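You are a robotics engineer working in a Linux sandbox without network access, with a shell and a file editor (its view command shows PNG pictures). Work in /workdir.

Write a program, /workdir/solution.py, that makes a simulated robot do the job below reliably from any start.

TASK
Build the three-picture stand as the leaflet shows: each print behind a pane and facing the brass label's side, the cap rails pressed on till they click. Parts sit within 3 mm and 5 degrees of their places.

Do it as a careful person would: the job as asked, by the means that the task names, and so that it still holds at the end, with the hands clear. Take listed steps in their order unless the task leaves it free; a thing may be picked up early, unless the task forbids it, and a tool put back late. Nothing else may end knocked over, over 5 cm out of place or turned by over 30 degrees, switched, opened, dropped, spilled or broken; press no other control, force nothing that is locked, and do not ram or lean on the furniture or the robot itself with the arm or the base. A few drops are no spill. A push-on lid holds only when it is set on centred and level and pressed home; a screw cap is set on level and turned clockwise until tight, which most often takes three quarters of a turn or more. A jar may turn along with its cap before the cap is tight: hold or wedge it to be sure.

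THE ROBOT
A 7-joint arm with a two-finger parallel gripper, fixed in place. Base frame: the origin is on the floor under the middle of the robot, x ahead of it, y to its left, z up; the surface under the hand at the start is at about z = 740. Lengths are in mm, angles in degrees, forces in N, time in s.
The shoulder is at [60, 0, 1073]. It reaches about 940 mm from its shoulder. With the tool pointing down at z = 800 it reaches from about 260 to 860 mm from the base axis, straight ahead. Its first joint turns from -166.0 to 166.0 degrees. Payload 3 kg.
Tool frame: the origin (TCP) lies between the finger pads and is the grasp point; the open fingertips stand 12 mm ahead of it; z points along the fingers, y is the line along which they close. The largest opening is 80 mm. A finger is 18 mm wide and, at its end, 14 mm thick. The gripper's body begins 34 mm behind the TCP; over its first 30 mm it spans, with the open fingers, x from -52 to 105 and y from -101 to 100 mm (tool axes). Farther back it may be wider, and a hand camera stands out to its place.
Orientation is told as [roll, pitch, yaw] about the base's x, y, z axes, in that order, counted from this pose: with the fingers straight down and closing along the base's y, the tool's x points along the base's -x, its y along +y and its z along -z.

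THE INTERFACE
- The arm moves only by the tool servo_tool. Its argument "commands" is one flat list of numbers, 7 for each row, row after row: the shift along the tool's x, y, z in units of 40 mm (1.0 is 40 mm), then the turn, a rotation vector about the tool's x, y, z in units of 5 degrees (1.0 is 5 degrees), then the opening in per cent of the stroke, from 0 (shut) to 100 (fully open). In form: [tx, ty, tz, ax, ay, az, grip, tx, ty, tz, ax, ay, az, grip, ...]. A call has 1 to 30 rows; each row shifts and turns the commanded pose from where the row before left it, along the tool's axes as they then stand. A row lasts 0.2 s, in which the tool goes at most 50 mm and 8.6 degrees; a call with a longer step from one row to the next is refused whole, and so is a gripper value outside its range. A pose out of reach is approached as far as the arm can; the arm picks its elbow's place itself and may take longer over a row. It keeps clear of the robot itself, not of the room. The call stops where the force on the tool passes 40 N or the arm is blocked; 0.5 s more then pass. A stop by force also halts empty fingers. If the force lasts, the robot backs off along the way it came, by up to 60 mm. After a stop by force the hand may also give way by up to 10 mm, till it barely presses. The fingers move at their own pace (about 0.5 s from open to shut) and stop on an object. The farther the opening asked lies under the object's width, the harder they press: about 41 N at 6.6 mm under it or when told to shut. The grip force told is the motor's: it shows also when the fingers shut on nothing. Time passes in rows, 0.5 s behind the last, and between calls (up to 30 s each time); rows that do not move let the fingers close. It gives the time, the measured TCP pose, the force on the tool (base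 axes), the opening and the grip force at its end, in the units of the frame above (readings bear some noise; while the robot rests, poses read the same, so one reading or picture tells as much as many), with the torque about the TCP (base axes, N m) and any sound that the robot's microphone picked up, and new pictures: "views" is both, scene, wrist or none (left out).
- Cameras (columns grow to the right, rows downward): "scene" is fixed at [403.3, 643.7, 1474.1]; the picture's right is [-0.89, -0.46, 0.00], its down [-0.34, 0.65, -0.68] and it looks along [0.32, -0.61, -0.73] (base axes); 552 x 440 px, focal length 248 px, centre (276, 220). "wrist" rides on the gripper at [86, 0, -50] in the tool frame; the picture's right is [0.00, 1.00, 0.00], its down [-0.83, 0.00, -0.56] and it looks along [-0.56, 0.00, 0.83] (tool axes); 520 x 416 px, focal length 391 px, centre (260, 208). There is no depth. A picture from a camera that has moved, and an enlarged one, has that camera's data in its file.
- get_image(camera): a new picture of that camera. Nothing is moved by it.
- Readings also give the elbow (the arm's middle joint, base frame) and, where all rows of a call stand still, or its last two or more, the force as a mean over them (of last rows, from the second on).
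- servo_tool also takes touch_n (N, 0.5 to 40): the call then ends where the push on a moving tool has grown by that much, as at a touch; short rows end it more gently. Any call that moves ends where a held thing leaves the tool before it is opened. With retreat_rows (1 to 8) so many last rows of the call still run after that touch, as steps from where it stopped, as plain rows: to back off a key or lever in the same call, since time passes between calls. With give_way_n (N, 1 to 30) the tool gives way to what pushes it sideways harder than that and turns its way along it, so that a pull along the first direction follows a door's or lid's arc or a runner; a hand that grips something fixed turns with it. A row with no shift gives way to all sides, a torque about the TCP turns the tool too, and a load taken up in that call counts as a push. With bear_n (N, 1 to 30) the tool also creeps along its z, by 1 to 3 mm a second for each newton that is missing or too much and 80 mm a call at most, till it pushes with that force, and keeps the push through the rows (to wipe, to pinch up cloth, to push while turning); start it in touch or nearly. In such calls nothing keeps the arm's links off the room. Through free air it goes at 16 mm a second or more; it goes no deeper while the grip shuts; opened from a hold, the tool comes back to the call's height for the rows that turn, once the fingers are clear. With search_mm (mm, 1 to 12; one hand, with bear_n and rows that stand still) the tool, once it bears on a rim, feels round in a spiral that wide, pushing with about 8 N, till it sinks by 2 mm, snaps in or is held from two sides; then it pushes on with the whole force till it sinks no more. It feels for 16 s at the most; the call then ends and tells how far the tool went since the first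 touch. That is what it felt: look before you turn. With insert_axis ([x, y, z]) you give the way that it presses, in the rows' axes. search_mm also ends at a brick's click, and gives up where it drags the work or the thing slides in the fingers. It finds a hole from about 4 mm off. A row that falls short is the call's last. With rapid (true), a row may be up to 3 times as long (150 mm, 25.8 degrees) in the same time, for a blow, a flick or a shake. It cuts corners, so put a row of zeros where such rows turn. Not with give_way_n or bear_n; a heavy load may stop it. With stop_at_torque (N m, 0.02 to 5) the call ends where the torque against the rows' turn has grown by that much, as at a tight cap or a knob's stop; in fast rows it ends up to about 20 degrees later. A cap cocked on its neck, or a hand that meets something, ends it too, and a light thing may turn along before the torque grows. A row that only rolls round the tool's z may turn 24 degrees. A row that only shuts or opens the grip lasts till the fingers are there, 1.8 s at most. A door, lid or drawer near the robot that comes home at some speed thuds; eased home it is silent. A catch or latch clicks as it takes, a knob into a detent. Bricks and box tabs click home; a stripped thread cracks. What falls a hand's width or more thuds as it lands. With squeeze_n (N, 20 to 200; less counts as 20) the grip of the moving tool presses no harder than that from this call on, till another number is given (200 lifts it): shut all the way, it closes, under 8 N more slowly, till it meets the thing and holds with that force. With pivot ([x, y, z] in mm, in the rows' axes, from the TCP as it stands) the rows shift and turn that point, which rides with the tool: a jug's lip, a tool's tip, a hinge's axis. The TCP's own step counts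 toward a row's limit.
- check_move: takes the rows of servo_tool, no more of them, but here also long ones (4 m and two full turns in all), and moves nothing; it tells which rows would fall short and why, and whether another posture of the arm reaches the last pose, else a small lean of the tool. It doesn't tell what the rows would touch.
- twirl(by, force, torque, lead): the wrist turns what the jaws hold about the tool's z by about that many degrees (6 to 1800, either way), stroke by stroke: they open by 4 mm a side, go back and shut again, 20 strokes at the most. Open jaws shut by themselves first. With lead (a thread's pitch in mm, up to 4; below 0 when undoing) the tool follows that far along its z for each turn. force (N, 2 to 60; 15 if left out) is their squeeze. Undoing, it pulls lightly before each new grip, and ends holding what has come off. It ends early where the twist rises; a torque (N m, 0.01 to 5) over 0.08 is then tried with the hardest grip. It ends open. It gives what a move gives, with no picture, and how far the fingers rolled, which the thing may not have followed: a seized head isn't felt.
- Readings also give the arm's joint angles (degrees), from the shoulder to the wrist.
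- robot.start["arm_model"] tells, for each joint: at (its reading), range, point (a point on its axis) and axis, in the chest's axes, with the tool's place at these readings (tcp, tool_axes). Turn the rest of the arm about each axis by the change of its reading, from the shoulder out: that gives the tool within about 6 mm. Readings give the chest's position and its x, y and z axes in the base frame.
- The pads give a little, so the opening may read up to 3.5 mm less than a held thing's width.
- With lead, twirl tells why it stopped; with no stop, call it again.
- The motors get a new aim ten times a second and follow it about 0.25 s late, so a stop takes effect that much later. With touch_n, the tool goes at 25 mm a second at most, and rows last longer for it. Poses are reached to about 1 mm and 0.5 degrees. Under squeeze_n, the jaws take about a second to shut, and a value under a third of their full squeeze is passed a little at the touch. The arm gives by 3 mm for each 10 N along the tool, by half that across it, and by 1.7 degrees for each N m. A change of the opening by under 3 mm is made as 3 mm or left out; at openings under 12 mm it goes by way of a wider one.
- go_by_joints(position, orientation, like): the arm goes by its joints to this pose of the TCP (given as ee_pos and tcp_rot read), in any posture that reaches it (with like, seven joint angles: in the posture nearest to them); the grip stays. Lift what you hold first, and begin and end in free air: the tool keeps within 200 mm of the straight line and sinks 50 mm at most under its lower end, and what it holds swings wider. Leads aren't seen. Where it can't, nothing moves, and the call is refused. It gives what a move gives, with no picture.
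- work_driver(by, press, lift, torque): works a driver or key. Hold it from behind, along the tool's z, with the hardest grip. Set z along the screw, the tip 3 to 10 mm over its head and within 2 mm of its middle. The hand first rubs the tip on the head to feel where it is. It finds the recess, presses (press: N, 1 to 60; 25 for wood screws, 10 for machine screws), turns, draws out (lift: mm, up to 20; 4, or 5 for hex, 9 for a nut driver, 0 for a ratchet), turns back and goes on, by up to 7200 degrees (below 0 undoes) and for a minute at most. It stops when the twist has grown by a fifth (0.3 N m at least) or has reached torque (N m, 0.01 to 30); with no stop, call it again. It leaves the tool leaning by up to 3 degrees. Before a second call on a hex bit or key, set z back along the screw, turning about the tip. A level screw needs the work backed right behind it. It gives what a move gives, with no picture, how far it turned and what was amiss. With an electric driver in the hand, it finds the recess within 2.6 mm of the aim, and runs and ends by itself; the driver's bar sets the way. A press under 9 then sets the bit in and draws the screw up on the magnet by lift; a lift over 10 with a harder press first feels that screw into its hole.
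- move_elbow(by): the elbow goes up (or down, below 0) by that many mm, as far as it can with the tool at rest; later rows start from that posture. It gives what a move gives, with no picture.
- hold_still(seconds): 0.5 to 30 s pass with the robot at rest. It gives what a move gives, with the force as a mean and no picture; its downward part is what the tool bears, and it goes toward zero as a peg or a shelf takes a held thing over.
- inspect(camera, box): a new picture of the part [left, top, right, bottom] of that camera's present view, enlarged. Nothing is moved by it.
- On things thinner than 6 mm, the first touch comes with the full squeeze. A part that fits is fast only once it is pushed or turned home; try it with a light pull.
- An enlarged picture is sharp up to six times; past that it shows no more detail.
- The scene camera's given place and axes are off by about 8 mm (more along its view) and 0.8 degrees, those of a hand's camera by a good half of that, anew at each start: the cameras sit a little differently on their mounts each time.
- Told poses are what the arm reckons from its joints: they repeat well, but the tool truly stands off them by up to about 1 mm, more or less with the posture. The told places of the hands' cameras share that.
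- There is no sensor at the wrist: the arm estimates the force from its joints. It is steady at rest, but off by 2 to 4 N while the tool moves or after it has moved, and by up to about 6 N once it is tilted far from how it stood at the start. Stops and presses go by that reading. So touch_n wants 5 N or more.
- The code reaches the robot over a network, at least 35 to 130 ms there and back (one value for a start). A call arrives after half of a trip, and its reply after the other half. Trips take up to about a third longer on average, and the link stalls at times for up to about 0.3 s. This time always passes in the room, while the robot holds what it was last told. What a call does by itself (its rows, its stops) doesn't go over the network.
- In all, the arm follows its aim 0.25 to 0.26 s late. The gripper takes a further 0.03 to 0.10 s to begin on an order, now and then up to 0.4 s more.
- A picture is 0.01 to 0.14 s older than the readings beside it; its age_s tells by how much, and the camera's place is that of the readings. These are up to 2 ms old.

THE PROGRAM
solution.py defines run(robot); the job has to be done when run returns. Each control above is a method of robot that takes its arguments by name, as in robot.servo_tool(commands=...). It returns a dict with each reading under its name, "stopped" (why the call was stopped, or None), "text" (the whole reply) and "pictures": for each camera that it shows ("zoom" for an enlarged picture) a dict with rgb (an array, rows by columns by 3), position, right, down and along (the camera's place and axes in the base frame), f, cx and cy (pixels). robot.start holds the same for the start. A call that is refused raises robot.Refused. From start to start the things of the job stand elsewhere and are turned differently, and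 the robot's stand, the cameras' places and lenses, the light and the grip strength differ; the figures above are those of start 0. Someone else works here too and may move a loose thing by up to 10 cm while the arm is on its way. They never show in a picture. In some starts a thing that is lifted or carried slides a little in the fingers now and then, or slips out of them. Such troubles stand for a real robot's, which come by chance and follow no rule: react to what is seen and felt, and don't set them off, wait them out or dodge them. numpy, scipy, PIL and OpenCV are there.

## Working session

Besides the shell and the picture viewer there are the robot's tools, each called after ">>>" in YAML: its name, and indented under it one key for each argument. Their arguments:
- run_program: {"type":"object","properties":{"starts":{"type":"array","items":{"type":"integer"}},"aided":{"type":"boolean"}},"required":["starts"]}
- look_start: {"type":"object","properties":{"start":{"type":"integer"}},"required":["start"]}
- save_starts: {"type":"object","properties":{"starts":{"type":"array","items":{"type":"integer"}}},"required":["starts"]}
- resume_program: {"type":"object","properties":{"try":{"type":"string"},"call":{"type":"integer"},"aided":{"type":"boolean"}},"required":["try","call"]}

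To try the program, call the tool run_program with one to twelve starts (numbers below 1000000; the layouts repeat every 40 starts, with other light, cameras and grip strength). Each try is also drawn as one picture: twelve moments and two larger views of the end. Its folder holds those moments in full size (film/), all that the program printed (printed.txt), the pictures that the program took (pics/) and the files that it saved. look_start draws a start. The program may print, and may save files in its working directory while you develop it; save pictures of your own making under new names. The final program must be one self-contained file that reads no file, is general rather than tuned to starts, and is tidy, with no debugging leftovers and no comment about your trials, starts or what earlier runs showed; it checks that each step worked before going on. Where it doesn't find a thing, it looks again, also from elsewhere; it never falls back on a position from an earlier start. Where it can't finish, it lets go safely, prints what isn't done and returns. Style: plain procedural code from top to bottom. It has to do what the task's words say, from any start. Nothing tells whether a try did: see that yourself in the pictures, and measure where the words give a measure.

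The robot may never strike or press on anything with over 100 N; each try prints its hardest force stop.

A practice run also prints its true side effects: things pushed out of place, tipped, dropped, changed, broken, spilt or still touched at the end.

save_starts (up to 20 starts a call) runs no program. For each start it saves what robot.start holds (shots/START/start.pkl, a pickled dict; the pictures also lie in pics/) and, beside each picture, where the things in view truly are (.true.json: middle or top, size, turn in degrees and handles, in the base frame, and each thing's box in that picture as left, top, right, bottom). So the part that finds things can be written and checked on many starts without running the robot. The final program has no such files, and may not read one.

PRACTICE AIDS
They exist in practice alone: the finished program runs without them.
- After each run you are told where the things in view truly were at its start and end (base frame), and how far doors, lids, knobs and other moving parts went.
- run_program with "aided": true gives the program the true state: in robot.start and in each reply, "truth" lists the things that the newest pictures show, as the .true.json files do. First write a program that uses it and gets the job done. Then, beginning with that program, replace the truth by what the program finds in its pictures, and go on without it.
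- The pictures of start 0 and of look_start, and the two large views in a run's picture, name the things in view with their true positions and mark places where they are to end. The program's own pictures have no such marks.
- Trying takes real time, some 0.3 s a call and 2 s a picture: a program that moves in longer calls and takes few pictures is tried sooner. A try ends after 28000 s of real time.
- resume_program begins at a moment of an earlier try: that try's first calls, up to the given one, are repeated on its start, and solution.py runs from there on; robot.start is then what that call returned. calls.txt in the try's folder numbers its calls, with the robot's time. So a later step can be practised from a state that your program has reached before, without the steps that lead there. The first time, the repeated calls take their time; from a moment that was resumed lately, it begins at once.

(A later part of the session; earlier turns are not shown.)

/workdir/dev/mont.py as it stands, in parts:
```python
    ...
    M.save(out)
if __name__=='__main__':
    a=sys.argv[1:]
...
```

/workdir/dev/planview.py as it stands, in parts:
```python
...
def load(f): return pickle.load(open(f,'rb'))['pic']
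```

View /tmp/m1.png

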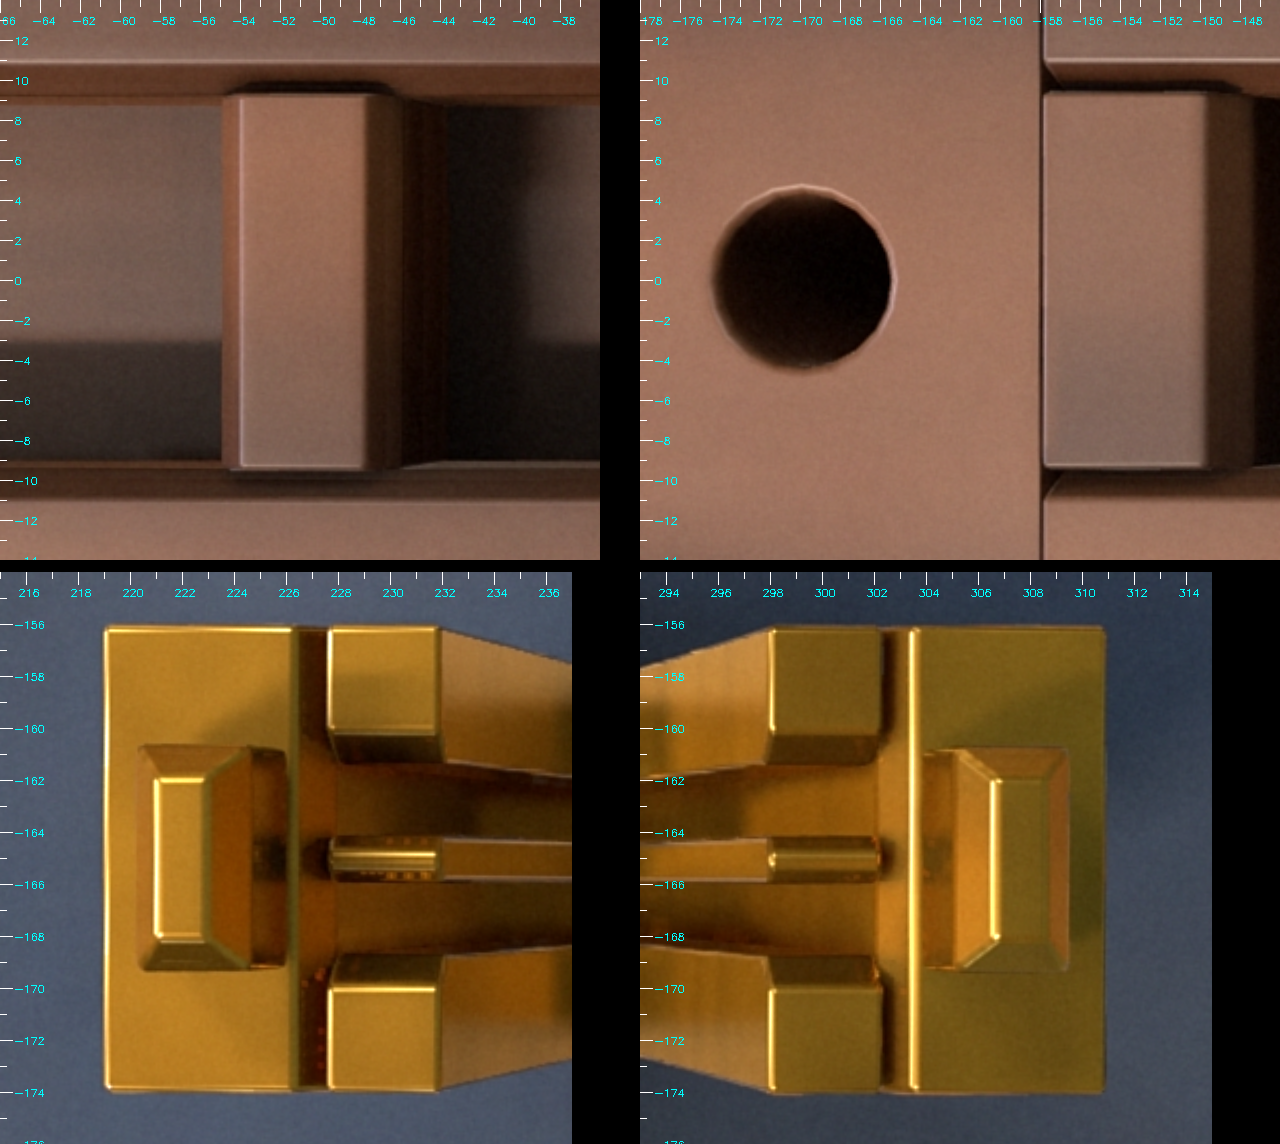

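View /tmp/m2.png

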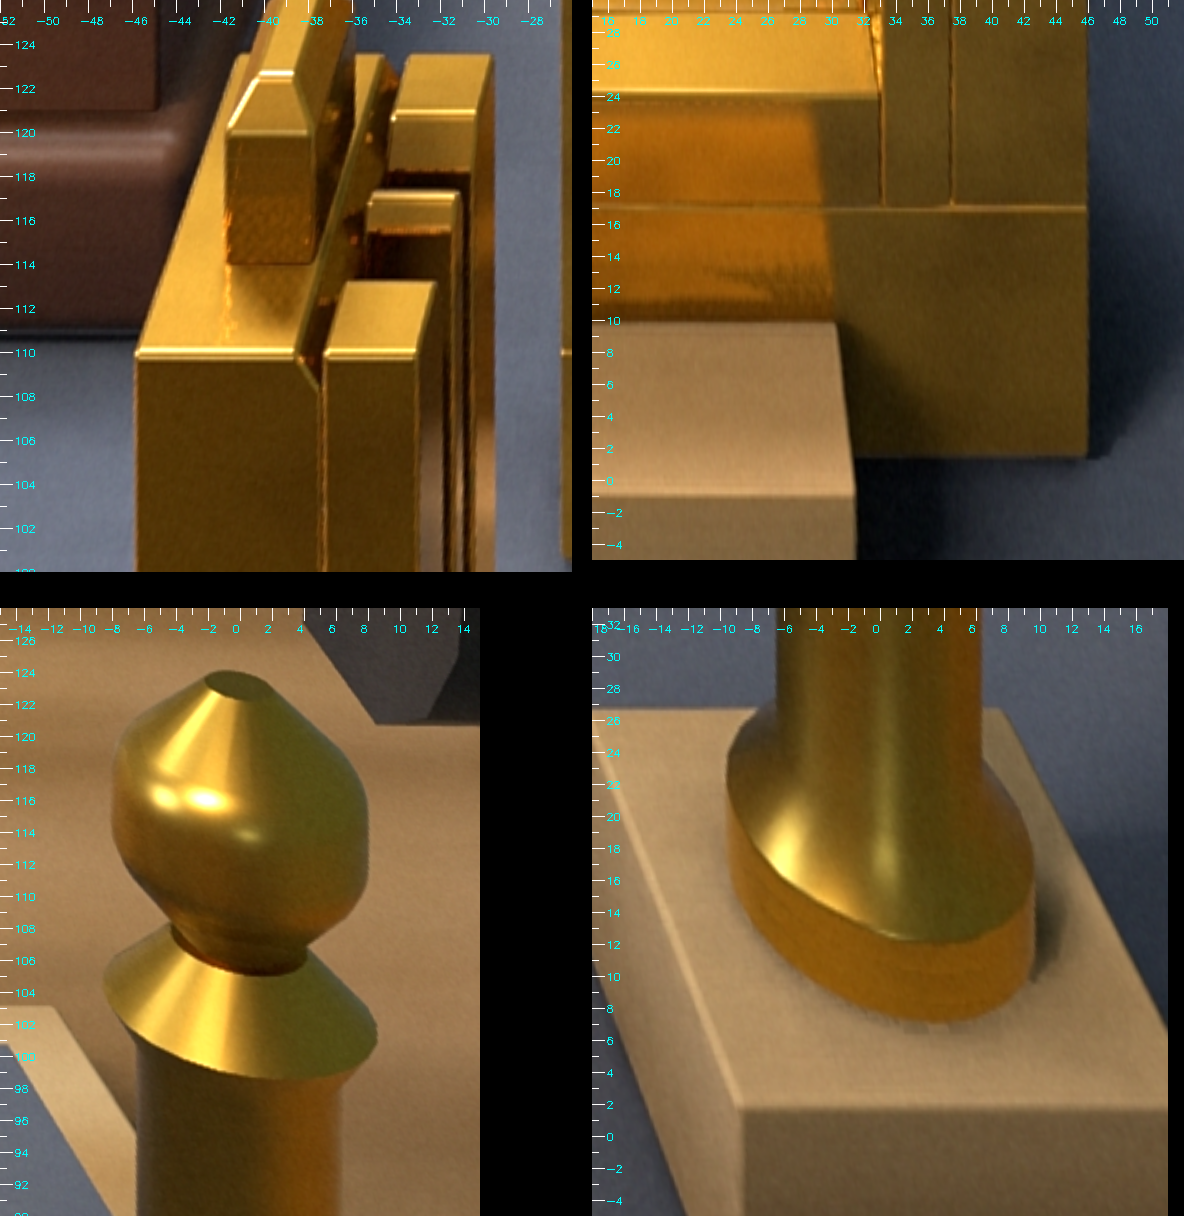

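```bash
cd /workdir; cat > dev/core.py <<'E'
import pickle
from types import SimpleNamespace
import cv2
import numpy as np
from scipy import ndimage as ndi
from scipy.optimize import least_squares
from scipy.spatial.transform import Rotation
np.set_printoptions(suppress=True, linewidth=200, precision=2)
inv = np.linalg.inv
st = SimpleNamespace()
def log(*a): print(f"[{st.reply['t']:.0f}]", *a, file=st.logf, flush=True)
def dump(tag, pic, **kw):
    st.nd += 1
    pickle.dump(dict(pic=pic, mount=st.mount, board=st.board, tool=tool(), **kw), open(f'd{st.nd:03d}_{tag}.pkl', 'wb'))
def pose(x=0.0, y=0.0, z=0.0, rx=0.0, ry=0.0, rz=0.0):
    T = np.eye(4)
    T[:3, :3] = Rotation.from_euler('xyz', [rx, ry, rz], degrees=True).as_matrix()
    T[:3, 3] = x, y, z
    return T
def numbers(T): return np.r_[T[:3, 3], Rotation.from_matrix(T[:3, :3]).as_euler('xyz', degrees=True)]
def at(T, P): return np.asarray(P, float) @ T[:3, :3].T + T[:3, 3]
DOWN = pose(rx=180)
def hand(u, v, z, turn=0.0, lean=0.0): return pose(u, v, z, 0, lean, turn) @ DOWN
def tool():
    return inv(st.board) @ pose(*st.reply['ee_pos'], *st.reply['tcp_rot']) @ pose(ry=180)
def begin(robot):
    st.robot, st.reply, st.grip = robot, robot.start, 100.0
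    st.board, st.mount = np.eye(4), np.eye(4); st.logf = open('log.txt', 'w'); st.nd = 0; st.sounds = []
def send(rows, **kw):
    for i in range(0, len(rows), 30):
        st.reply = st.robot.servo_tool(commands=[float(x) for r in rows[i:i+30] for x in r], views='none', **kw)
        extra = [l for l in st.reply['text'].split('\n') if not l.startswith(('t:','ee_pos','tcp_rot','wrist_force','moment','gripper_w','finger_f','joint','elbow','chest'))]
        if extra: log('   !!', extra)
        if st.reply['stopped']: break
    return st.reply['stopped']
def rows_between(A, B, step=40.0, turn=8.0):
    D = inv(A) @ B
    rv = Rotation.from_matrix(D[:3, :3]).as_rotvec(degrees=True)
    n = int(max(1, np.ceil(np.linalg.norm(D[:3, 3])/step), np.ceil(np.linalg.norm(rv)/turn)))
    return [[*Rotation.from_rotvec(-rv*i/n, degrees=True).apply(D[:3, 3])/n/40, *rv/n/5, st.grip] for i in range(n)]
def go(*goals, step=40.0, turn=8.0, **kw):
    rows, A = [], tool()
    for B in goals:
        rows += rows_between(A, B, step, turn); A = B
    return send(rows, **kw)
def grip(mm, **kw):
    st.grip = float(np.clip(mm/0.8, 0, 100))
    send([[0]*6 + [st.grip]]*2, **kw)
    return st.reply['gripper_width']
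def camera(pic):
    M = np.array([pic['right'], pic['down'], pic['along']]).T
    T = np.eye(4); T[:3, :3] = Rotation.from_matrix(M).as_matrix(); T[:3, 3] = pic['position']
    return T
def placed(pic, mount=None):
    pic['C'] = inv(st.board) @ camera(pic) @ (st.mount if mount is None else mount)
    return pic
def look(): return placed(st.robot.get_image(camera='wrist')['pictures']['wrist'])
def pix(pic, P):
    d = at(inv(pic['C']), P)
    return d[..., :2]/np.maximum(d[..., 2:], 1e-3)*pic['f'] + [pic['cx']-0.5, pic['cy']-0.5]
def ray(pic, q):
    q = (np.asarray(q, float) - [pic['cx']-0.5, pic['cy']-0.5])/pic['f']
    return np.concatenate([q, np.ones(q.shape[:-1]+(1,))], -1) @ pic['C'][:3, :3].T
def on_level(pic, q, z):
    d = ray(pic, q); c = pic['C'][:3, 3]
    return c + d*((z - c[2])/d[..., 2:])
def enlarge(pic, points, margin=6):
    q = pix(pic, points); h, w = pic['rgb'].shape[:2]
    lo, hi = q.min(0) - margin, q.max(0) + margin
    size = np.array([w, h])*np.clip(((hi-lo)/[w, h]).max(), 1/6, 1)
    lo = np.clip((lo+hi-size)/2, 0, [w, h]-size)
    return placed(st.robot.inspect(camera='wrist', box=[int(round(x)) for x in (*lo, *(lo+size))])['pictures']['zoom'])
def logs(pic): return np.log(np.asarray(pic['rgb'], np.float32) + 8.0)
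def sample(img, q):
    q = np.asarray(q, np.float32)
    return cv2.remap(img, q[..., 0], q[..., 1], cv2.INTER_LINEAR, borderMode=cv2.BORDER_CONSTANT, borderValue=[np.nan]*4)
def plan(pic, F, T, us, vs):
    U, V = np.meshgrid(us, vs)
    return sample(F, pix(pic, at(T, np.stack([U, V, 0*U], -1))))
def peak(S): return np.unravel_index(np.argmax(S), S.shape)
def trace(F, a, b, toward, reach):
    d = b - a; length = np.linalg.norm(d); n = np.array([-d[1], d[0]])/length
    if (toward - a) @ n < 0: n = -n
    t = np.linspace(0, 1, int(np.clip(length, 6, 60)))
    s = np.arange(-reach-3, reach+3.01, 0.25)
    strip = sample(F, a + t[:, None, None]*d + s[None, :, None]*n)
    ok = np.isfinite(strip).all(1)
    if ok.sum() < 5: return None, 0.0
    t = t[ok]; G = ndi.gaussian_filter1d(strip[ok], 3.0, axis=1, order=1, mode='nearest')*4
    w = (t - t[0])/(t[-1] - t[0]) - 0.5
    tilts = np.arange(-reach, reach+.01, 0.5); rows = np.arange(len(t))[:, None]; cols = np.arange(12, len(s)-12)
    S = np.array([G[rows, np.clip(np.rint(cols + 4*k*w[:, None]).astype(int), 0, len(s)-1)].mean(0) for k in tilts])
    i, j = peak(S)
    idx = np.clip(np.rint(cols[j] + 4*tilts[i]*w)[:, None].astype(int) + np.arange(-6, 7), 0, len(s)-1)
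    g = G[rows, idx]; g = np.maximum(g - 0.5*g.max(1, keepdims=True), 0) + 1e-9
    off = (g*s[idx]).sum(1)/g.sum(1); k = wt = np.minimum(g.max(1), np.median(g.max(1)))
    for _ in range(4):
        c = np.polyfit(w, off, 1, w=k); k = wt/(1 + ((off - np.polyval(c, w))/0.4)**2)
    tt = t[0] + (t[-1]-t[0])*np.array([0.15, 0.85])
    return a + tt[:, None]*d + np.polyval(c, [-0.35, 0.35])[:, None]*n, float(S[i, j])
def line_miss(pic, A, B, q):
    c = pic['C'][:3, 3]; n = np.cross(A - c, B - c)
    return ray(pic, q) @ n/np.linalg.norm(n)*(((A + B)/2 - c) @ pic['C'][:3, 2])
def find_board(pic):
    pic['C'] = camera(pic)
    L = logs(pic); blue = np.clip(L[..., 2] - L[..., 0], -0.4, 0.15)
    g = np.arange(-1300, 1300, 5.0)
    def score(yaw):
        im = np.nan_to_num(plan(pic, blue, pose(z=749, rz=yaw), g, g), nan=-0.15)
        long, short = cv2.blur(im, (165, 5)), cv2.blur(im, (5, 59))
        sides = [np.roll(long, 28*k, 0) - np.roll(long, 34*k, 0) for k in (-1, 1)]
        sides += [np.roll(short, 81*k, 1) - np.roll(short, 87*k, 1) for k in (-1, 1)]
        S = (np.mean(sides, 0) + np.min(sides, 0))/2 + 0.3*np.minimum(cv2.blur(im, (165, 59)), 0)
        i, j = peak(S)
        return float(S[i, j]), yaw, g[j], g[i]
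    _, yaw, _, _ = max(score(y) for y in range(0, 180, 3))
    s, yaw, u, v = max(score(y) for y in yaw + np.arange(-2, 2.1, 0.5))
    return pose(rz=yaw) @ pose(u, v, 749, rz=0 if v > 0 else 180) @ pose(y=55), s
def brassy(pic):
    L = logs(pic); return L[..., 1] - 0.7*L[..., 2]
def find_label(pic, reach):
    F = brassy(pic); us = np.arange(-52.0-reach, 53+reach); vs = np.arange(-15.0-reach, 16+reach); best = []
    for yaw in range(-4, 5):
        T = pose(0, -27, 31, rz=yaw); im = plan(pic, F, T, us, vs); im = np.nan_to_num(im, nan=np.nanmedian(im))
        a, b = cv2.blur(im, (89, 15))*89*15, cv2.blur(im, (101, 27))*101*27
        S = (a/(89*15) - (b - a)/(101*27 - 89*15))[15:-15, 52:-52]
        i, j = peak(S); best.append((float(S[i, j]), yaw, us[52+j], vs[15+i]))
    s, yaw, u, v = max(best)
    return pose(0, -27, 0, rz=yaw) @ pose(u, v+27), s
LABEL = np.array([[[-43, -35.3, 31], [43, -35.3, 31]], [[-43, -18.7, 31], [43, -18.7, 31]],
                  [[-45.3, -34, 31], [-45.3, -20, 31]], [[45.3, -34, 31], [45.3, -20, 31]]])
def find_hole(pic, T):
    g = np.arange(-12, 12.01, 0.25); im = plan(pic, logs(pic).mean(2), T, g, g)
    if not np.isfinite(im).all(): return None
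    r = np.hypot(*np.meshgrid(g[20:-20], g[20:-20])); out, mid = (r > 5) & (r < 6.5), (r > 2.5) & (r < 4)
    S = cv2.filter2D(im, -1, np.float32(out/out.sum() - mid/mid.sum()))[28:-28, 28:-28]
    if S.max() < 0.4: return None
    i, j = ndi.center_of_mass(np.maximum(S - 0.9*S.max(), 0))
    return pix(pic, at(T, [j/4 - 5, i/4 - 5, 0]))
def plinth_marks(pic, T, reach):
    F = brassy(pic); lines, holes = [], []
    for E in LABEL:
        q, s = trace(F, *pix(pic, at(T, E)), pix(pic, at(T, [0, -27, 31])), reach)
        if s > 0.05: lines.append((E, q))
    for u in (-170, 170):
        q = find_hole(pic, T @ pose(u, 0, 30))
        if q is not None: holes.append((u, q))
    return lines, holes
def plinth_misses(pic, T, marks):
    return [line_miss(pic, *at(T, E), q) for E, q in marks[0]] + [(on_level(pic, q, T[2, 3]+30) - at(T, [u, 0, 30]))[:2] for u, q in marks[1]]
def viewing(u, v, z, dist, turn=0.0, lean=0.0):
    return hand(u, v, z, turn, lean) @ pose(-86 + 0.56*dist, 0, 50 - 0.83*dist)
def calibrate():
    st.board, s = find_board(st.robot.start['pictures']['scene'])
    go(viewing(0, 0, 31, 380, -90)); pics = [look()]
    T, s = find_label(pics[0], 60); st.board = st.board @ T; log('label', s, numbers(T))
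    for u, v, dist, turn, lean in ((0, -15, 230, -150, 0), (0, -15, 230, -90, -15), (0, -15, 230, 35, 0), (90, -10, 230, 0, 0), (0, -15, 300, 0, 0), (-90, -10, 230, 0, 0), (0, -15, 230, 0, -25)):
        go(viewing(u, v, 31, dist, turn, lean)); pics.append(look())
    told = [inv(st.board) @ camera(p) for p in pics]
    marks = [plinth_marks(placed(p), find_label(p, 25)[0], 4) for p in pics]
    def misses(x):
        T = pose(*x[6:9], rz=x[9]); out = [x[:3]/30, x[3:6]/3]
        for p, C, m in zip(pics, told, marks):
            p['C'] = C @ pose(*x[:6]); out += plinth_misses(p, T, m)
        return np.concatenate(out)
    x = least_squares(misses, np.zeros(10), loss='soft_l1', f_scale=0.3).x; misses(x)
    marks = [plinth_marks(p, pose(*x[6:9], rz=x[9]), 2.5) for p in pics]
    r = least_squares(misses, x, loss='soft_l1', f_scale=0.3); x = r.x
    st.mount = pose(*x[:6]); st.board = st.board @ pose(*x[6:9], rz=x[9])
    log('cal', x, 'rms', r.fun.std().round(2), [(len(a), len(b)) for a, b in marks], numbers(st.board))
def state(tag): log(tag, numbers(tool() @ DOWN), 'F', inv(st.board)[:3,:3] @ st.reply['wrist_force'], 'M', inv(st.board)[:3,:3] @ st.reply['moment'], 'w', st.reply['gripper_width'], st.reply['finger_force'])
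def settle(G, tip=(0, 0, 0), tol=0.3):
    for i in range(8):
        T = tool(); D = numbers(inv(T) @ G); e = at(G, tip) - at(T, tip)
        if abs(D[3:]).max() > 0.6: go(G)
        elif abs(e[:2]).max() > tol or abs(e[2]) > 1: go(pose(*(e*0.8)) @ T)
        else: break
E
cat > dev/e2.py <<'E'
def shots(tag, *pts):
    p = look(); dump(tag, p)
    for i, P in enumerate(pts): dump(f'{tag}_z{i}', enlarge(p, np.array(P, float)))
def run(robot):
    begin(robot); calibrate()
    for k, (v, u) in enumerate(((-165, -102), (-55, 0), (55, 102))):
        grip(50)
        go(hand(*tool()[:2,3], 190), hand(265+40, v, 190)); G = hand(265+40, v, 150); go(G); settle(G); shots('frame_pre')
        G = hand(265+40, v, 100); go(G, step=25); settle(G); state('at frame')
        grip(0); state('gripped')
        go(hand(305, v, 120), step=10); go(hand(305, v, 240)); state('lifted'); shots('frame_held')
        go(hand(u+40, 0, 240)); G = hand(u+40, 0, 138); go(G); settle(G, (-40, 0, 100)); state('hover')
        shots('frame_hover', [[u+46, -14, 30], [u+46, 14, 70]])
        go(hand(u+40, 0, 105), step=3, touch_n=7); state('down')
        grip(40); state('open'); go(hand(u+40, 0, 170)); shots('frame_done')
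    for name, v, u, dv in (('print', -55, -102, 2.4), ('pane', -55, -102, -2.4)):
        u0 = -265 if name == 'print' else -375
        grip(30)
        go(hand(*tool()[:2,3], 190), hand(u0, v, 190)); G = hand(u0, v, 140); go(G); settle(G); shots(name+'_pre')
        G = hand(u0, v, 99); go(G, step=25); settle(G); state('at '+name)
        grip(0); state('gripped')
        go(hand(u0, v, 125), step=10); go(hand(u0, v, 260)); state('lifted'); shots(name+'_held', [[u0+37, v-5, 155], [u0+37, v+5, 260]], [[u0+37, v-5, 160], [u0+37, v+5, 165]])
        go(hand(u, dv, 260)); G = hand(u, dv, 128+99); go(G); settle(G, (0, 0, 100)); state('hover')
        shots(name+'_hover', [[u+46, -12, 120], [u+33, 12, 140]], [[u+46, -12, 100], [u+33, 12, 230]])
        go(hand(u, dv, 210), step=2, touch_n=6); state('entered')
        go(hand(u, dv, 147), step=5, touch_n=6); state('down')
        grip(20); state('open'); go(hand(u, 0, 200)); shots(name+'_done', [[u+46, -12, 120], [u+33, 12, 135]], [[u+46, -12, 120], [u-46, 12, 135]])
E
cat dev/core.py dev/e2.py > solution.py
```

```text
(no output)
```

>>> run_program:
  starts: [0]
  aided: true

```text
start 0: the program ran to its end; ended at 162 s after 177 calls; force stops 0; side effects: trio pane1 is still touched; picture: runs/011_start0/film.png
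truly, at the start (base frame, mm): grooved gilt frame middle [737.0, -180.0, 808.0], turned -90.0 degrees; red flower print middle [628.0, 350.0, 799.0], turned -90.0 degrees; acrylic pane middle [738.0, 460.0, 799.0], turned -90.0 degrees; grooved gilt frame middle [627.0, -180.0, 808.0], turned -90.0 degrees; blue flower print middle [518.0, 350.0, 799.0], turned -90.0 degrees; acrylic pane middle [628.0, 460.0, 799.0], turned -90.0 degrees; grooved gilt frame middle [517.0, -180.0, 808.0], turned -90.0 degrees; yellow flower print middle [738.0, 350.0, 799.0], turned -90.0 degrees; acrylic pane middle [518.0, 460.0, 799.0], turned -90.0 degrees; brass pillar middle [707.0, -290.0, 810.0], turned -90.0 degrees; brass pillar middle [607.0, -290.0, 810.0], turned -90.0 degrees; cap rail middle [528.0, 216.0, 756.0], turned 107.0 degrees; cap rail middle [539.0, 64.0, 756.0], turned 57.0 degrees; cap rail middle [532.0, -58.0, 756.0], turned -38.0 degrees; mantel job board middle [627.0, 85.0, 754.0], turned -90.0 degrees; walnut plinth middle [682.0, 85.0, 764.0], turned -90.0 degrees
truly, at the end (base frame, mm): red flower print middle [612.0, 215.0, 766.0], turned 0.0 degrees; acrylic pane middle [738.0, 460.0, 799.0], turned -90.0 degrees; grooved gilt frame middle [682.0, 85.0, 824.0], turned -90.0 degrees; blue flower print middle [518.0, 350.0, 799.0], turned -90.0 degrees; acrylic pane middle [685.0, 187.0, 924.0], turned -90.0 degrees; grooved gilt frame middle [682.0, 187.0, 824.0], turned -90.0 degrees; yellow flower print middle [738.0, 350.0, 799.0], turned -90.0 degrees; acrylic pane middle [518.0, 460.0, 799.0], turned -90.0 degrees; cap rail middle [528.0, 216.0, 756.0], turned 107.0 degrees; cap rail middle [539.0, 64.0, 756.0], turned 57.0 degrees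; cap rail middle [532.0, -58.0, 756.0], turned -38.0 degrees; walnut plinth middle [682.0, 85.0, 764.0], turned -90.0 degrees; mantel job board middle [627.0, 85.0, 754.0], turned -90.0 degrees; leaflet middle [994.0, -15.0, 873.0], turned -106.0 degrees
```

```bash
cd /workdir; cat runs/011_start0/log.txt
```

```text
[4] label 0.31801462173461914 [-19.4   -4.34   0.     0.     0.     1.  ]
[19] cal [-2.33 -0.53  7.65  0.37 -0.78  0.15  7.18 -2.56 -0.8   0.17] rms 0.24 [(4, 2), (4, 1), (4, 0), (4, 1), (4, 1), (4, 1), (3, 1), (4, 0)] [679.82  85.32 748.2    0.     0.   -89.83]
[21]    !! ['mean force: [-1.95, 0.91, 0.35]']
[34] at frame [ 304.84 -164.62   99.6    -0.      0.     -0.07] F [1.6 0.4 0.4] M [-0.02  0.08  0.11] w 50.0 0.0
[35]    !! ['mean force: [0.53, -1.62, 0.49]']
[35] gripped [ 304.84 -164.52   99.6    -0.      0.     -0.07] F [1.6 0.5 0.5] M [-0.01  0.06  0.09] w 17.7 41.1
[38] lifted [ 305.04 -164.62  240.2    -0.      0.     -0.07] F [ 0.1  0.6 -1.5] M [-0.01 -0.01  0.07] w 17.7 40.8
[48] hover [-62.78   0.07 137.8   -0.1   -0.2    0.33] F [ 0.8 -0.6 -0.6] M [0.06 0.01 0.  ] w 17.7 41.2
[51]    !! ["stopped in row 10: the force on the tool changed by as much as was asked; the commanded pose now lies on the row's line, as far along as the tool got"]
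[51] down [-61.97   1.36 115.6    0.1    0.2   -0.17] F [1.  0.6 2.7] M [ 0.04 -0.    0.22] w 17.7 40.4
[52]    !! ['mean force: [1.23, -0.95, 1.69]']
[52] open [-61.48   0.36 115.6    0.1    0.2   -0.17] F [1.  1.5 1.5] M [-0.22  0.08  0.21] w 39.8 0.0
[54]    !! ['mean force: [1.25, -0.24, -1.2]']
[63] at frame [304.76 -55.02  99.9    0.1   -0.3   -0.07] F [-0.1 -1.  -0.3] M [ 0.05 -0.15  0.04] w 49.6 0.1
[64]    !! ['mean force: [-0.82, 0.18, -0.24]']
[64] gripped [304.86 -55.02  99.9    0.1   -0.3   -0.07] F [-0.1 -0.8 -0.1] M [ 0.06 -0.16  0.05] w 17.7 41.3
[67] lifted [304.66 -55.72 239.7   -0.    -0.1    0.43] F [ 0.3  1.5 -0.5] M [-0.11 -0.03 -0.08] w 17.7 41.0
[71] hover [ 40.42   0.36 137.1   -0.2    0.1    0.13] F [ 0.5  0.7 -0.1] M [-0.07 -0.1   0.09] w 17.7 41.2
[73]    !! ["stopped in row 10: the force on the tool changed by as much as was asked; the commanded pose now lies on the row's line, as far along as the tool got"]
[73] down [ 39.92   0.66 115.7    0.3   -0.4   -0.37] F [1.  1.2 1.9] M [-0.03  0.    0.07] w 17.7 40.5
[74]    !! ['mean force: [1.17, -0.29, 0.88]']
[74] open [ 40.42  -0.14 115.8    0.3   -0.4   -0.37] F [-0.1  1.2  0.8] M [-0.14 -0.1   0.06] w 39.8 0.0
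[76]    !! ['mean force: [0.56, -0.06, 0.43]']
[91] at frame [305.69  54.97 100.    -0.    -0.1   -0.17] F [-1.6  0.4 -0.6] M [-0.11 -0.19  0.03] w 49.6 0.0
[92]    !! ['mean force: [-0.03, 0.78, -0.49]']
[92] gripped [305.19  54.98  99.9   -0.    -0.1   -0.07] F [-0.7 -0.1 -0.5] M [-0.05 -0.1   0.07] w 17.7 41.1
[94] lifted [304.88  53.58 239.1    0.1    0.1    0.33] F [-1.1  0.8  0.2] M [-0.18 -0.16  0.04] w 17.7 40.7
[101] hover [142.22  -0.24 137.     0.1    0.1    0.23] F [ 0.3 -0.   0.5] M [0.03 0.09 0.14] w 17.7 41.0
[103]    !! ["stopped in row 9: the force on the tool changed by as much as was asked; the commanded pose now lies on the row's line, as far along as the tool got"]
[103] down [142.42   0.06 116.1    0.5    0.1   -0.17] F [-1.6  1.6  2.2] M [-0.   -0.04  0.06] w 17.7 40.9
[104]    !! ['mean force: [0.53, 0.74, 0.02]']
[104] open [142.42  -0.54 115.3   -0.    -0.2   -0.17] F [-0.7  0.2 -0.3] M [-0.08 -0.04  0.17] w 39.8 0.2
[107]    !! ['mean force: [1.21, 0.37, 0.12]']
[113] at print [-264.94  -55.04   98.7     0.3    -0.1    -0.27] F [ 0.11  2.2  -0.2 ] M [-0.22 -0.08  0.11] w 29.6 0.0
[114]    !! ['mean force: [2.94, 0.17, 0.89]']
[114] gripped [-264.84  -54.54   98.6     0.2    -0.3    -0.27] F [0.01 3.4  1.2 ] M [ 0.01 -0.12  0.15] w 1.4 41.0
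[118] lifted [-264.74  -54.94  259.7    -0.      0.     -0.17] F [ 1.7   0.29 -1.  ] M [-0.09  0.07  0.1 ] w 1.4 41.6
[126] hover [-101.77    2.98  226.8    -0.      0.     -0.17] F [ 1.2  0.7 -0.6] M [-0.12 -0.13  0.05] w 1.4 41.1
[128]    !! ["stopped in row 4: the force on the tool changed by as much as was asked; the commanded pose now lies on the row's line, as far along as the tool got"]
[128] entered [-102.07    3.08  224.8     0.1    -0.2    -0.17] F [ 1.1 -1.   0.9] M [ 0.07 -0.11  0.08] w 1.4 40.8
[129]    !! ["stopped in row 2: the force on the tool changed by as much as was asked; the commanded pose now lies on the row's line, as far along as the tool got"]
[129] down [-101.77    2.98  224.9    -0.1     0.2     0.33] F [ 0.3  1.2 -1.1] M [-0.13 -0.18  0.06] w 1.4 40.7
[130]    !! ['mean force: [0.92, -0.3, -2.11]']
[130] open [-102.57    2.38  224.7    -0.1     0.2     0.33] F [ 0.2  0.8 -2.4] M [-0.06 -0.03  0.09] w 20.1 0.0
[132]    !! ['mean force: [-0.21, 0.87, 0.11]']
[146] at pane [-375.24  -54.71   99.     -0.1     0.1    -0.17] F [-0.3  0.2 -0.3] M [-0.   -0.1   0.06] w 30.3 0.0
[147]    !! ['mean force: [1.77, 0.76, -0.08]']
[147] gripped [-375.04  -53.91   99.      0.2     0.1    -0.17] F [-0.99  2.7   0.  ] M [ 0.1  -0.23  0.1 ] w 1.4 41.5
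[150] lifted [-375.24  -55.01  260.2    -0.1    -0.3     0.33] F [1.9  1.39 1.1 ] M [-0.08  0.17  0.05] w 1.4 41.0
[157] hover [-101.88   -2.12  226.9    -0.     -0.1    -0.17] F [ 2.31  1.89 -0.4 ] M [-0.18  0.08  0.06] w 1.4 41.1
[159]    !! ["stopped in row 5: the force on the tool changed by as much as was asked; the commanded pose now lies on the row's line, as far along as the tool got"]
[159] entered [-102.18   -2.12  225.1    -0.      0.     -0.17] F [1.3 1.3 1.4] M [-0.12  0.02  0.06] w 1.4 40.5
[160]    !! ["stopped in row 2: the force on the tool changed by as much as was asked; the commanded pose now lies on the row's line, as far along as the tool got"]
[160] down [-102.08   -1.62  225.1    -0.      0.     -0.17] F [-0.9  1.4  0. ] M [-0.2  -0.15  0.08] w 1.4 41.0
[161]    !! ['mean force: [1.12, 0.7, -2.5]']
[161] open [-101.69   -2.32  225.1    -0.      0.     -0.17] F [-0.4  1.  -3.3] M [-0.12 -0.14  0.1 ] w 20.1 0.0
```

```bash
cd /workdir; cat > dev/show.py <<'E'
import sys, pickle, cv2, numpy as np
def save(ims,out,cols=3):
    h=max(i.shape[0] for i in ims); w=max(i.shape[1] for i in ims); M=np.zeros((h*((len(ims)+cols-1)//cols),w*cols,3),np.uint8)
    for k,i in enumerate(ims): M[k//cols*h:][:i.shape[0],k%cols*w:][:,:i.shape[1]]=i
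    cv2.imwrite(out,M[...,::-1])
if __name__=='__main__':
    ims=[]; sc=float(sys.argv[3])
    for f in sys.argv[4:]:
        i=np.array(pickle.load(open(f,'rb'))['pic']['rgb'],np.uint8)
        i=cv2.resize(i,None,fx=sc,fy=sc,interpolation=cv2.INTER_AREA if sc<1 else cv2.INTER_CUBIC)
        cv2.putText(i,f.split('start')[-1][:-4],(3,12),0,.4,(255,255,0),1); ims.append(i)
    save(ims,sys.argv[1],int(sys.argv[2]))
E
cd runs/011_start0; ls *.pkl | tr '\n' ' '; python3 ../../dev/show.py /tmp/m1.png 3 1 d*print_pre*  d*print_held* d*print_hover.pkl d*print_hover_z0* d*pane_held_z0* d*pane_held_z1* d*pane_hover_z0*
```

```text
d001_frame_pre.pkl d002_frame_held.pkl d003_frame_hover.pkl d004_frame_hover_z0.pkl d005_frame_done.pkl d006_frame_pre.pkl d007_frame_held.pkl d008_frame_hover.pkl d009_frame_hover_z0.pkl d010_frame_done.pkl d011_frame_pre.pkl d012_frame_held.pkl d013_frame_hover.pkl d014_frame_hover_z0.pkl d015_frame_done.pkl d016_print_pre.pkl d017_print_held.pkl d018_print_held_z0.pkl d019_print_held_z1.pkl d020_print_hover.pkl d021_print_hover_z0.pkl d022_print_hover_z1.pkl d023_print_done.pkl d024_print_done_z0.pkl d025_print_done_z1.pkl d026_pane_pre.pkl d027_pane_held.pkl d028_pane_held_z0.pkl d029_pane_held_z1.pkl d030_pane_hover.pkl d031_pane_hover_z0.pkl d032_pane_hover_z1.pkl d033_pane_done.pkl d034_pane_done_z0.pkl d035_pane_done_z1.pkl 
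```

View /tmp/m1.png

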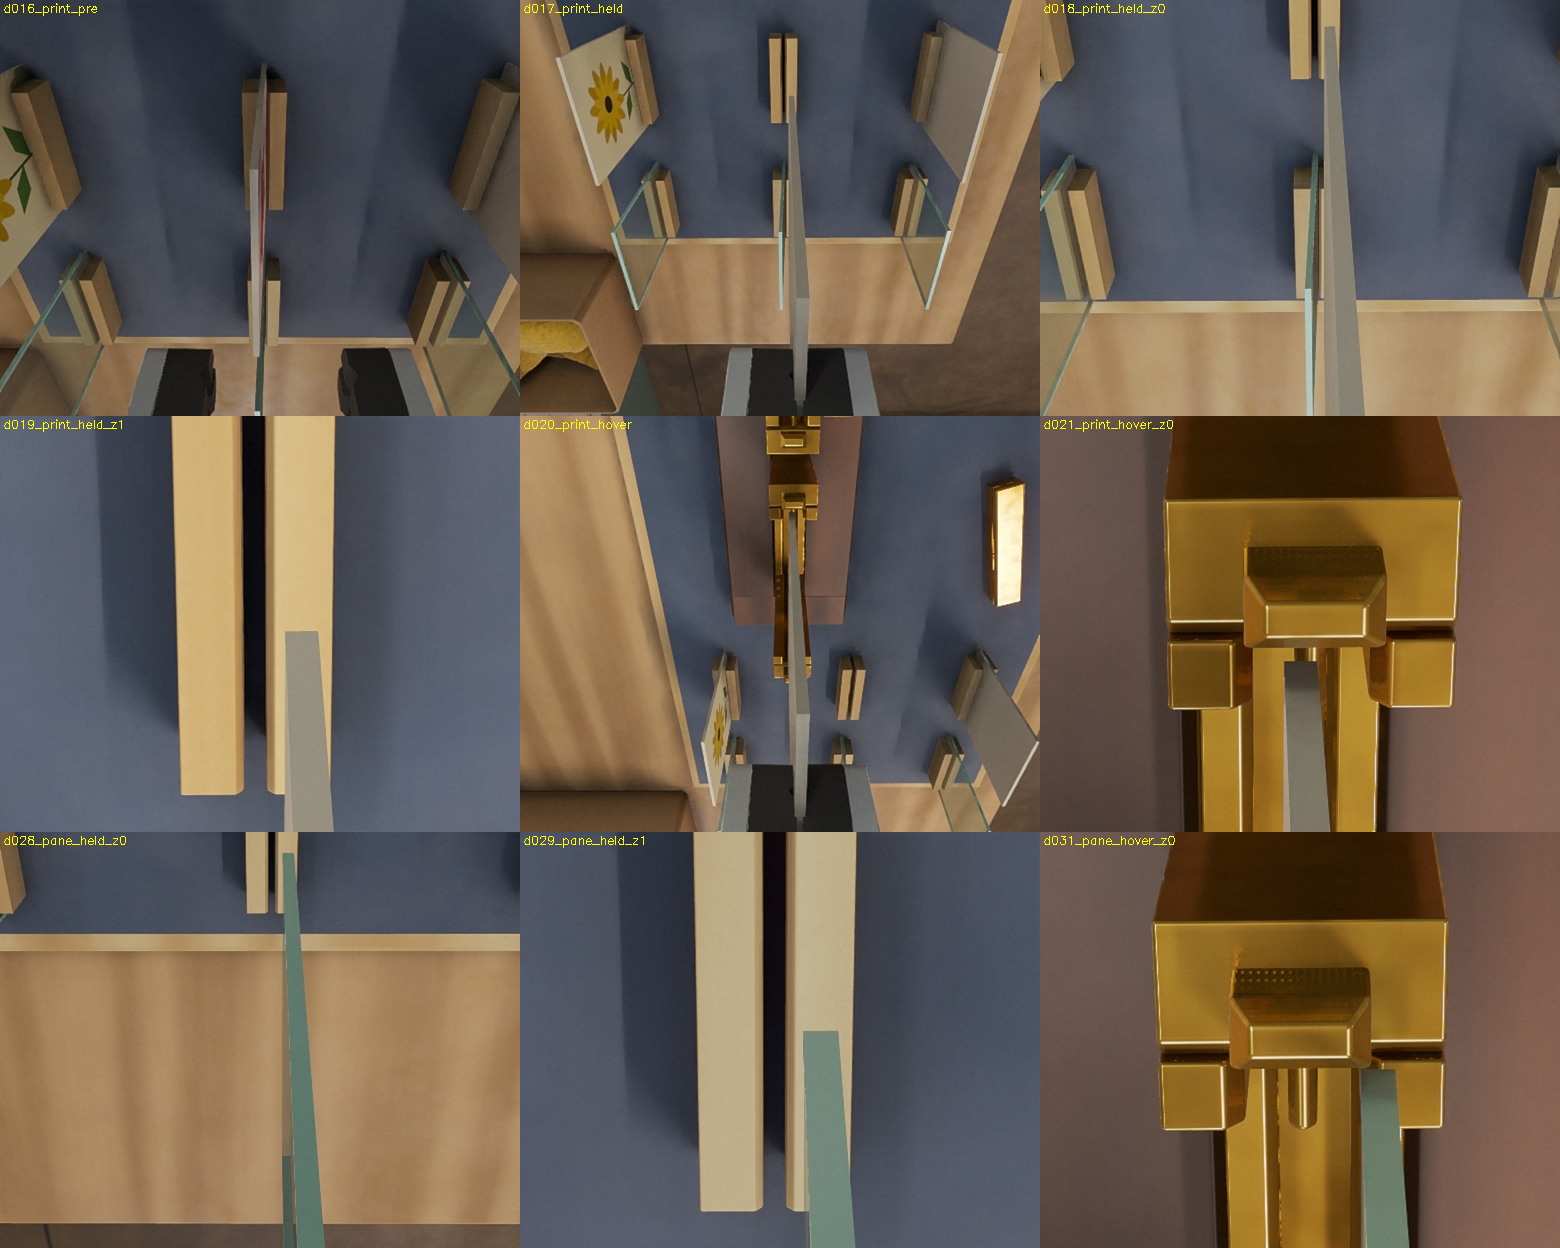

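```bash
cd /workdir; cat > dev/off.py <<'E'
import glob, sys
exec(open('/workdir/dev/core.py').read())
exec(open('/workdir/dev/show.py').read().split("if __name__")[0])
def ld(f):
    g=sorted(glob.glob(f)); assert g, f
    return pickle.load(open(g[0],'rb'))
def gridview(p,T,ur,vr,ppm,ppv=None,tick=2,vt=None,gain=1.3):
    ppv=ppv or ppm; vt=vt or tick
    us=np.arange(ur[0],ur[1],1/ppm); vs=np.arange(vr[1],vr[0],-1/ppv)
    im=np.nan_to_num(plan(p,np.asarray(p['rgb'],np.float32),T,us,vs)); im=np.clip(im*gain,0,255).astype(np.uint8).copy()
    for u in np.arange(np.ceil(ur[0]),ur[1]):
        x=int(round((u-ur[0])*ppm)); cv2.line(im,(x,0),(x,12 if u%tick==0 else 6),(255,255,255),1)
        if u%tick==0: cv2.putText(im,f'{u:.0f}',(x-8,24),0,.35,(0,255,255),1)
    for v in np.arange(np.ceil(vr[0]),vr[1]):
        y=int(round((vr[1]-v)*ppv))
        if v%vt==0: cv2.line(im,(0,y),(12,y),(255,255,255),1); cv2.putText(im,f'{v:.0f}',(14,y+4),0,.35,(0,255,255),1)
    return im
E
cat > /tmp/t.py <<'E'
exec(open('dev/off.py').read())
ims=[]
for n in ('d017','d018','d020','d022','d027','d028','d030','d032'):
    D=ld(f'runs/011_start0/{n}*'); p=D['pic']
    # plane x=37 in the tool frame, axes (y, -z)
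    M=np.eye(4); M[:3,:3]=np.array([[0,1,0],[0,0,-1],[-1,0,0]]).T; M[:3,3]=[37,0,0]
    ims.append(gridview(p,D['tool']@M,(-6,6),(-106,8),18,6,vt=10))
    print(numbers(inv(D['tool'])@p['C']))
save(ims,'/tmp/m1.png',8)
E
python3 /tmp/t.py
```

```text
[ 81.84  -0.22 -43.87 -33.81  -0.49  90.52]
[ 81.94  -0.22 -43.87 -33.81  -0.49  90.52]
[ 82.14  -0.42 -43.87 -33.81  -0.45  90.54]
[ 82.04  -0.42 -43.87 -33.81  -0.46  90.54]
[ 82.09  -0.29 -43.92 -33.82  -0.51  90.48]
[ 82.29  -0.49 -43.93 -33.9   -0.49  90.58]
[ 81.72  -0.53 -44.13 -33.86  -0.51  90.54]
[ 81.62  -0.43 -44.13 -33.86  -0.52  90.53]
```

View /tmp/m1.png

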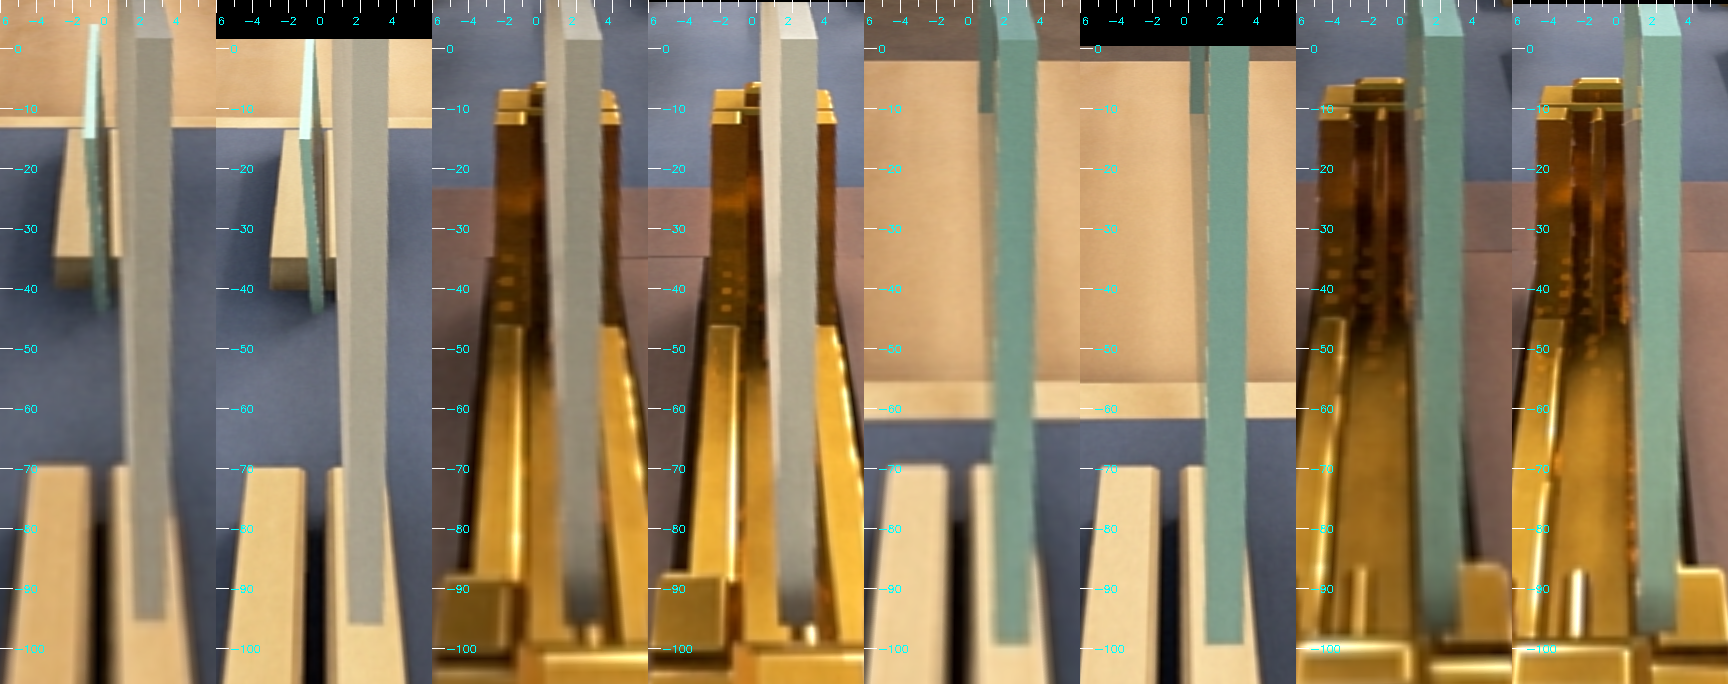

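```bash
cd /workdir; cat > /tmp/t.py <<'E'
exec(open('dev/off.py').read())
for s in (0,17):
  for k in range(10):
    D=ld(f'runs/007_start{s}/cal{k}.pkl'); T=pose(*D['pos'],*D['rot'])@pose(ry=180); C=camera(D['pic'])
    print(s,D['rot'],numbers(inv(T)@C), C[:3,3]-at(T,[86,0,-50]))
for s in range(0,40,4):
    d=pickle.load(open(f'shots/{s}/start.pkl','rb')); T=pose(*d['ee_pos'],*d['tcp_rot'])@pose(ry=180); C=camera(d['pictures']['wrist'])
    print(s,numbers(inv(T)@C))
E
python3 /tmp/t.py
```

```text
0 [0.2, -0.2, -0.4] [ 88.13   0.36 -50.61 -34.18  -0.05  89.97] [-2.13  0.37  0.6 ]
0 [0.0, 0.0, -0.4] [ 88.1    0.28 -50.5  -34.19  -0.05  89.96] [-2.1  0.3  0.5]
0 [-0.4, 24.9, -0.8] [ 87.61   0.04 -49.3  -34.17  -0.04  89.95] [-1.76  0.06  0.04]
0 [0.1, 0.3, -70.6] [ 86.64  -1.62 -50.65 -34.13  -0.12  89.96] [-1.74  0.06  0.65]
0 [0.0, 0.0, 44.8] [ 87.4    1.67 -50.7  -34.1    0.05  89.98] [-2.18  0.2   0.7 ]
0 [0.2, 0.3, 89.4] [ 86.28   1.58 -50.34 -34.2    0.13  89.99] [-1.58 -0.27  0.35]
0 [-0.1, -0.1, 129.4] [ 84.53   1.35 -50.75 -34.29   0.09  89.8 ] [-1.97  0.28  0.75]
0 [0.2, -0.2, 89.5] [ 86.64   1.72 -50.9  -34.18   0.07  89.98] [-1.72 -0.63  0.9 ]
0 [-0.1, 0.1, 89.5] [ 86.01   1.96 -50.65 -34.15   0.13  89.94] [-1.96  0.01  0.65]
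0 [0.0, 0.2, 89.5] [ 86.     1.75 -50.5  -34.22   0.02  89.91] [-1.75  0.02  0.5 ]
17 [0.0, 0.2, 45.8] [ 86.58   0.64 -49.   -34.2   -0.01  89.94] [-0.87  0.03 -1.  ]
17 [0.1, -0.1, 45.4] [ 86.39   0.33 -48.55 -34.13  -0.04  89.95] [-0.52 -0.04 -1.45]
17 [0.1, 24.7, 45.4] [ 86.4    0.49 -48.42 -34.14  -0.07  90.01] [-1.07 -0.38 -1.26]
17 [0.3, 0.0, -24.8] [ 86.17  -1.12 -48.61 -34.22  -0.04  89.9 ] [-0.62 -0.94 -1.4 ]
17 [0.3, 0.2, 91.3] [ 85.37   1.29 -48.9  -34.1   -0.06  89.98] [-1.31  0.6  -1.1 ]
17 [0.1, 0.4, 135.4] [ 84.2    1.24 -48.81 -34.16   0.03  89.9 ] [-2.15  0.38 -1.2 ]
17 [-0.2, -0.1, 175.5] [ 83.45   0.78 -49.15 -34.2    0.1   89.98] [-2.61 -0.57 -0.85]
17 [-0.1, -0.2, 135.1] [ 84.54   1.33 -49.1  -34.1    0.04  89.94] [-1.98  0.09 -0.9 ]
17 [0.0, 0.3, 135.5] [ 83.83   1.15 -48.86 -34.27   0.04  89.84] [-2.35  0.69 -1.15]
17 [-0.1, -0.1, 135.7] [ 84.4    1.58 -48.95 -34.1    0.07  89.92] [-2.25 -0.01 -1.05]
0 [ 88.1    0.5  -50.5  -34.15  -0.04  89.91]
4 [ 84.91   0.4  -50.25 -34.35  -0.08  89.99]
8 [ 85.3   -1.5  -50.7  -34.34  -0.05  89.9 ]
12 [ 86.3    1.3  -50.8  -34.11  -0.03  90.03]
16 [ 86.9   -1.1  -50.1  -34.23   0.03  89.94]
20 [ 84.8    0.8  -50.5  -34.28   0.13  89.99]
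24 [ 84.8   -0.79 -50.8  -34.19   0.03  90.05]
28 [ 85.3   -1.85 -50.8  -34.21   0.14  89.97]
32 [ 85.8    1.3  -50.6  -34.23  -0.12  90.08]
36 [ 87.4   -1.   -50.8  -34.29  -0.02  89.88]
```

```bash
cd /workdir/runs/011_start0; python3 ../../dev/show.py /tmp/m1.png 3 1 d001* d002* d003* d004* d013* d014* d015* d023* d033*
```

```text
(no output)
```

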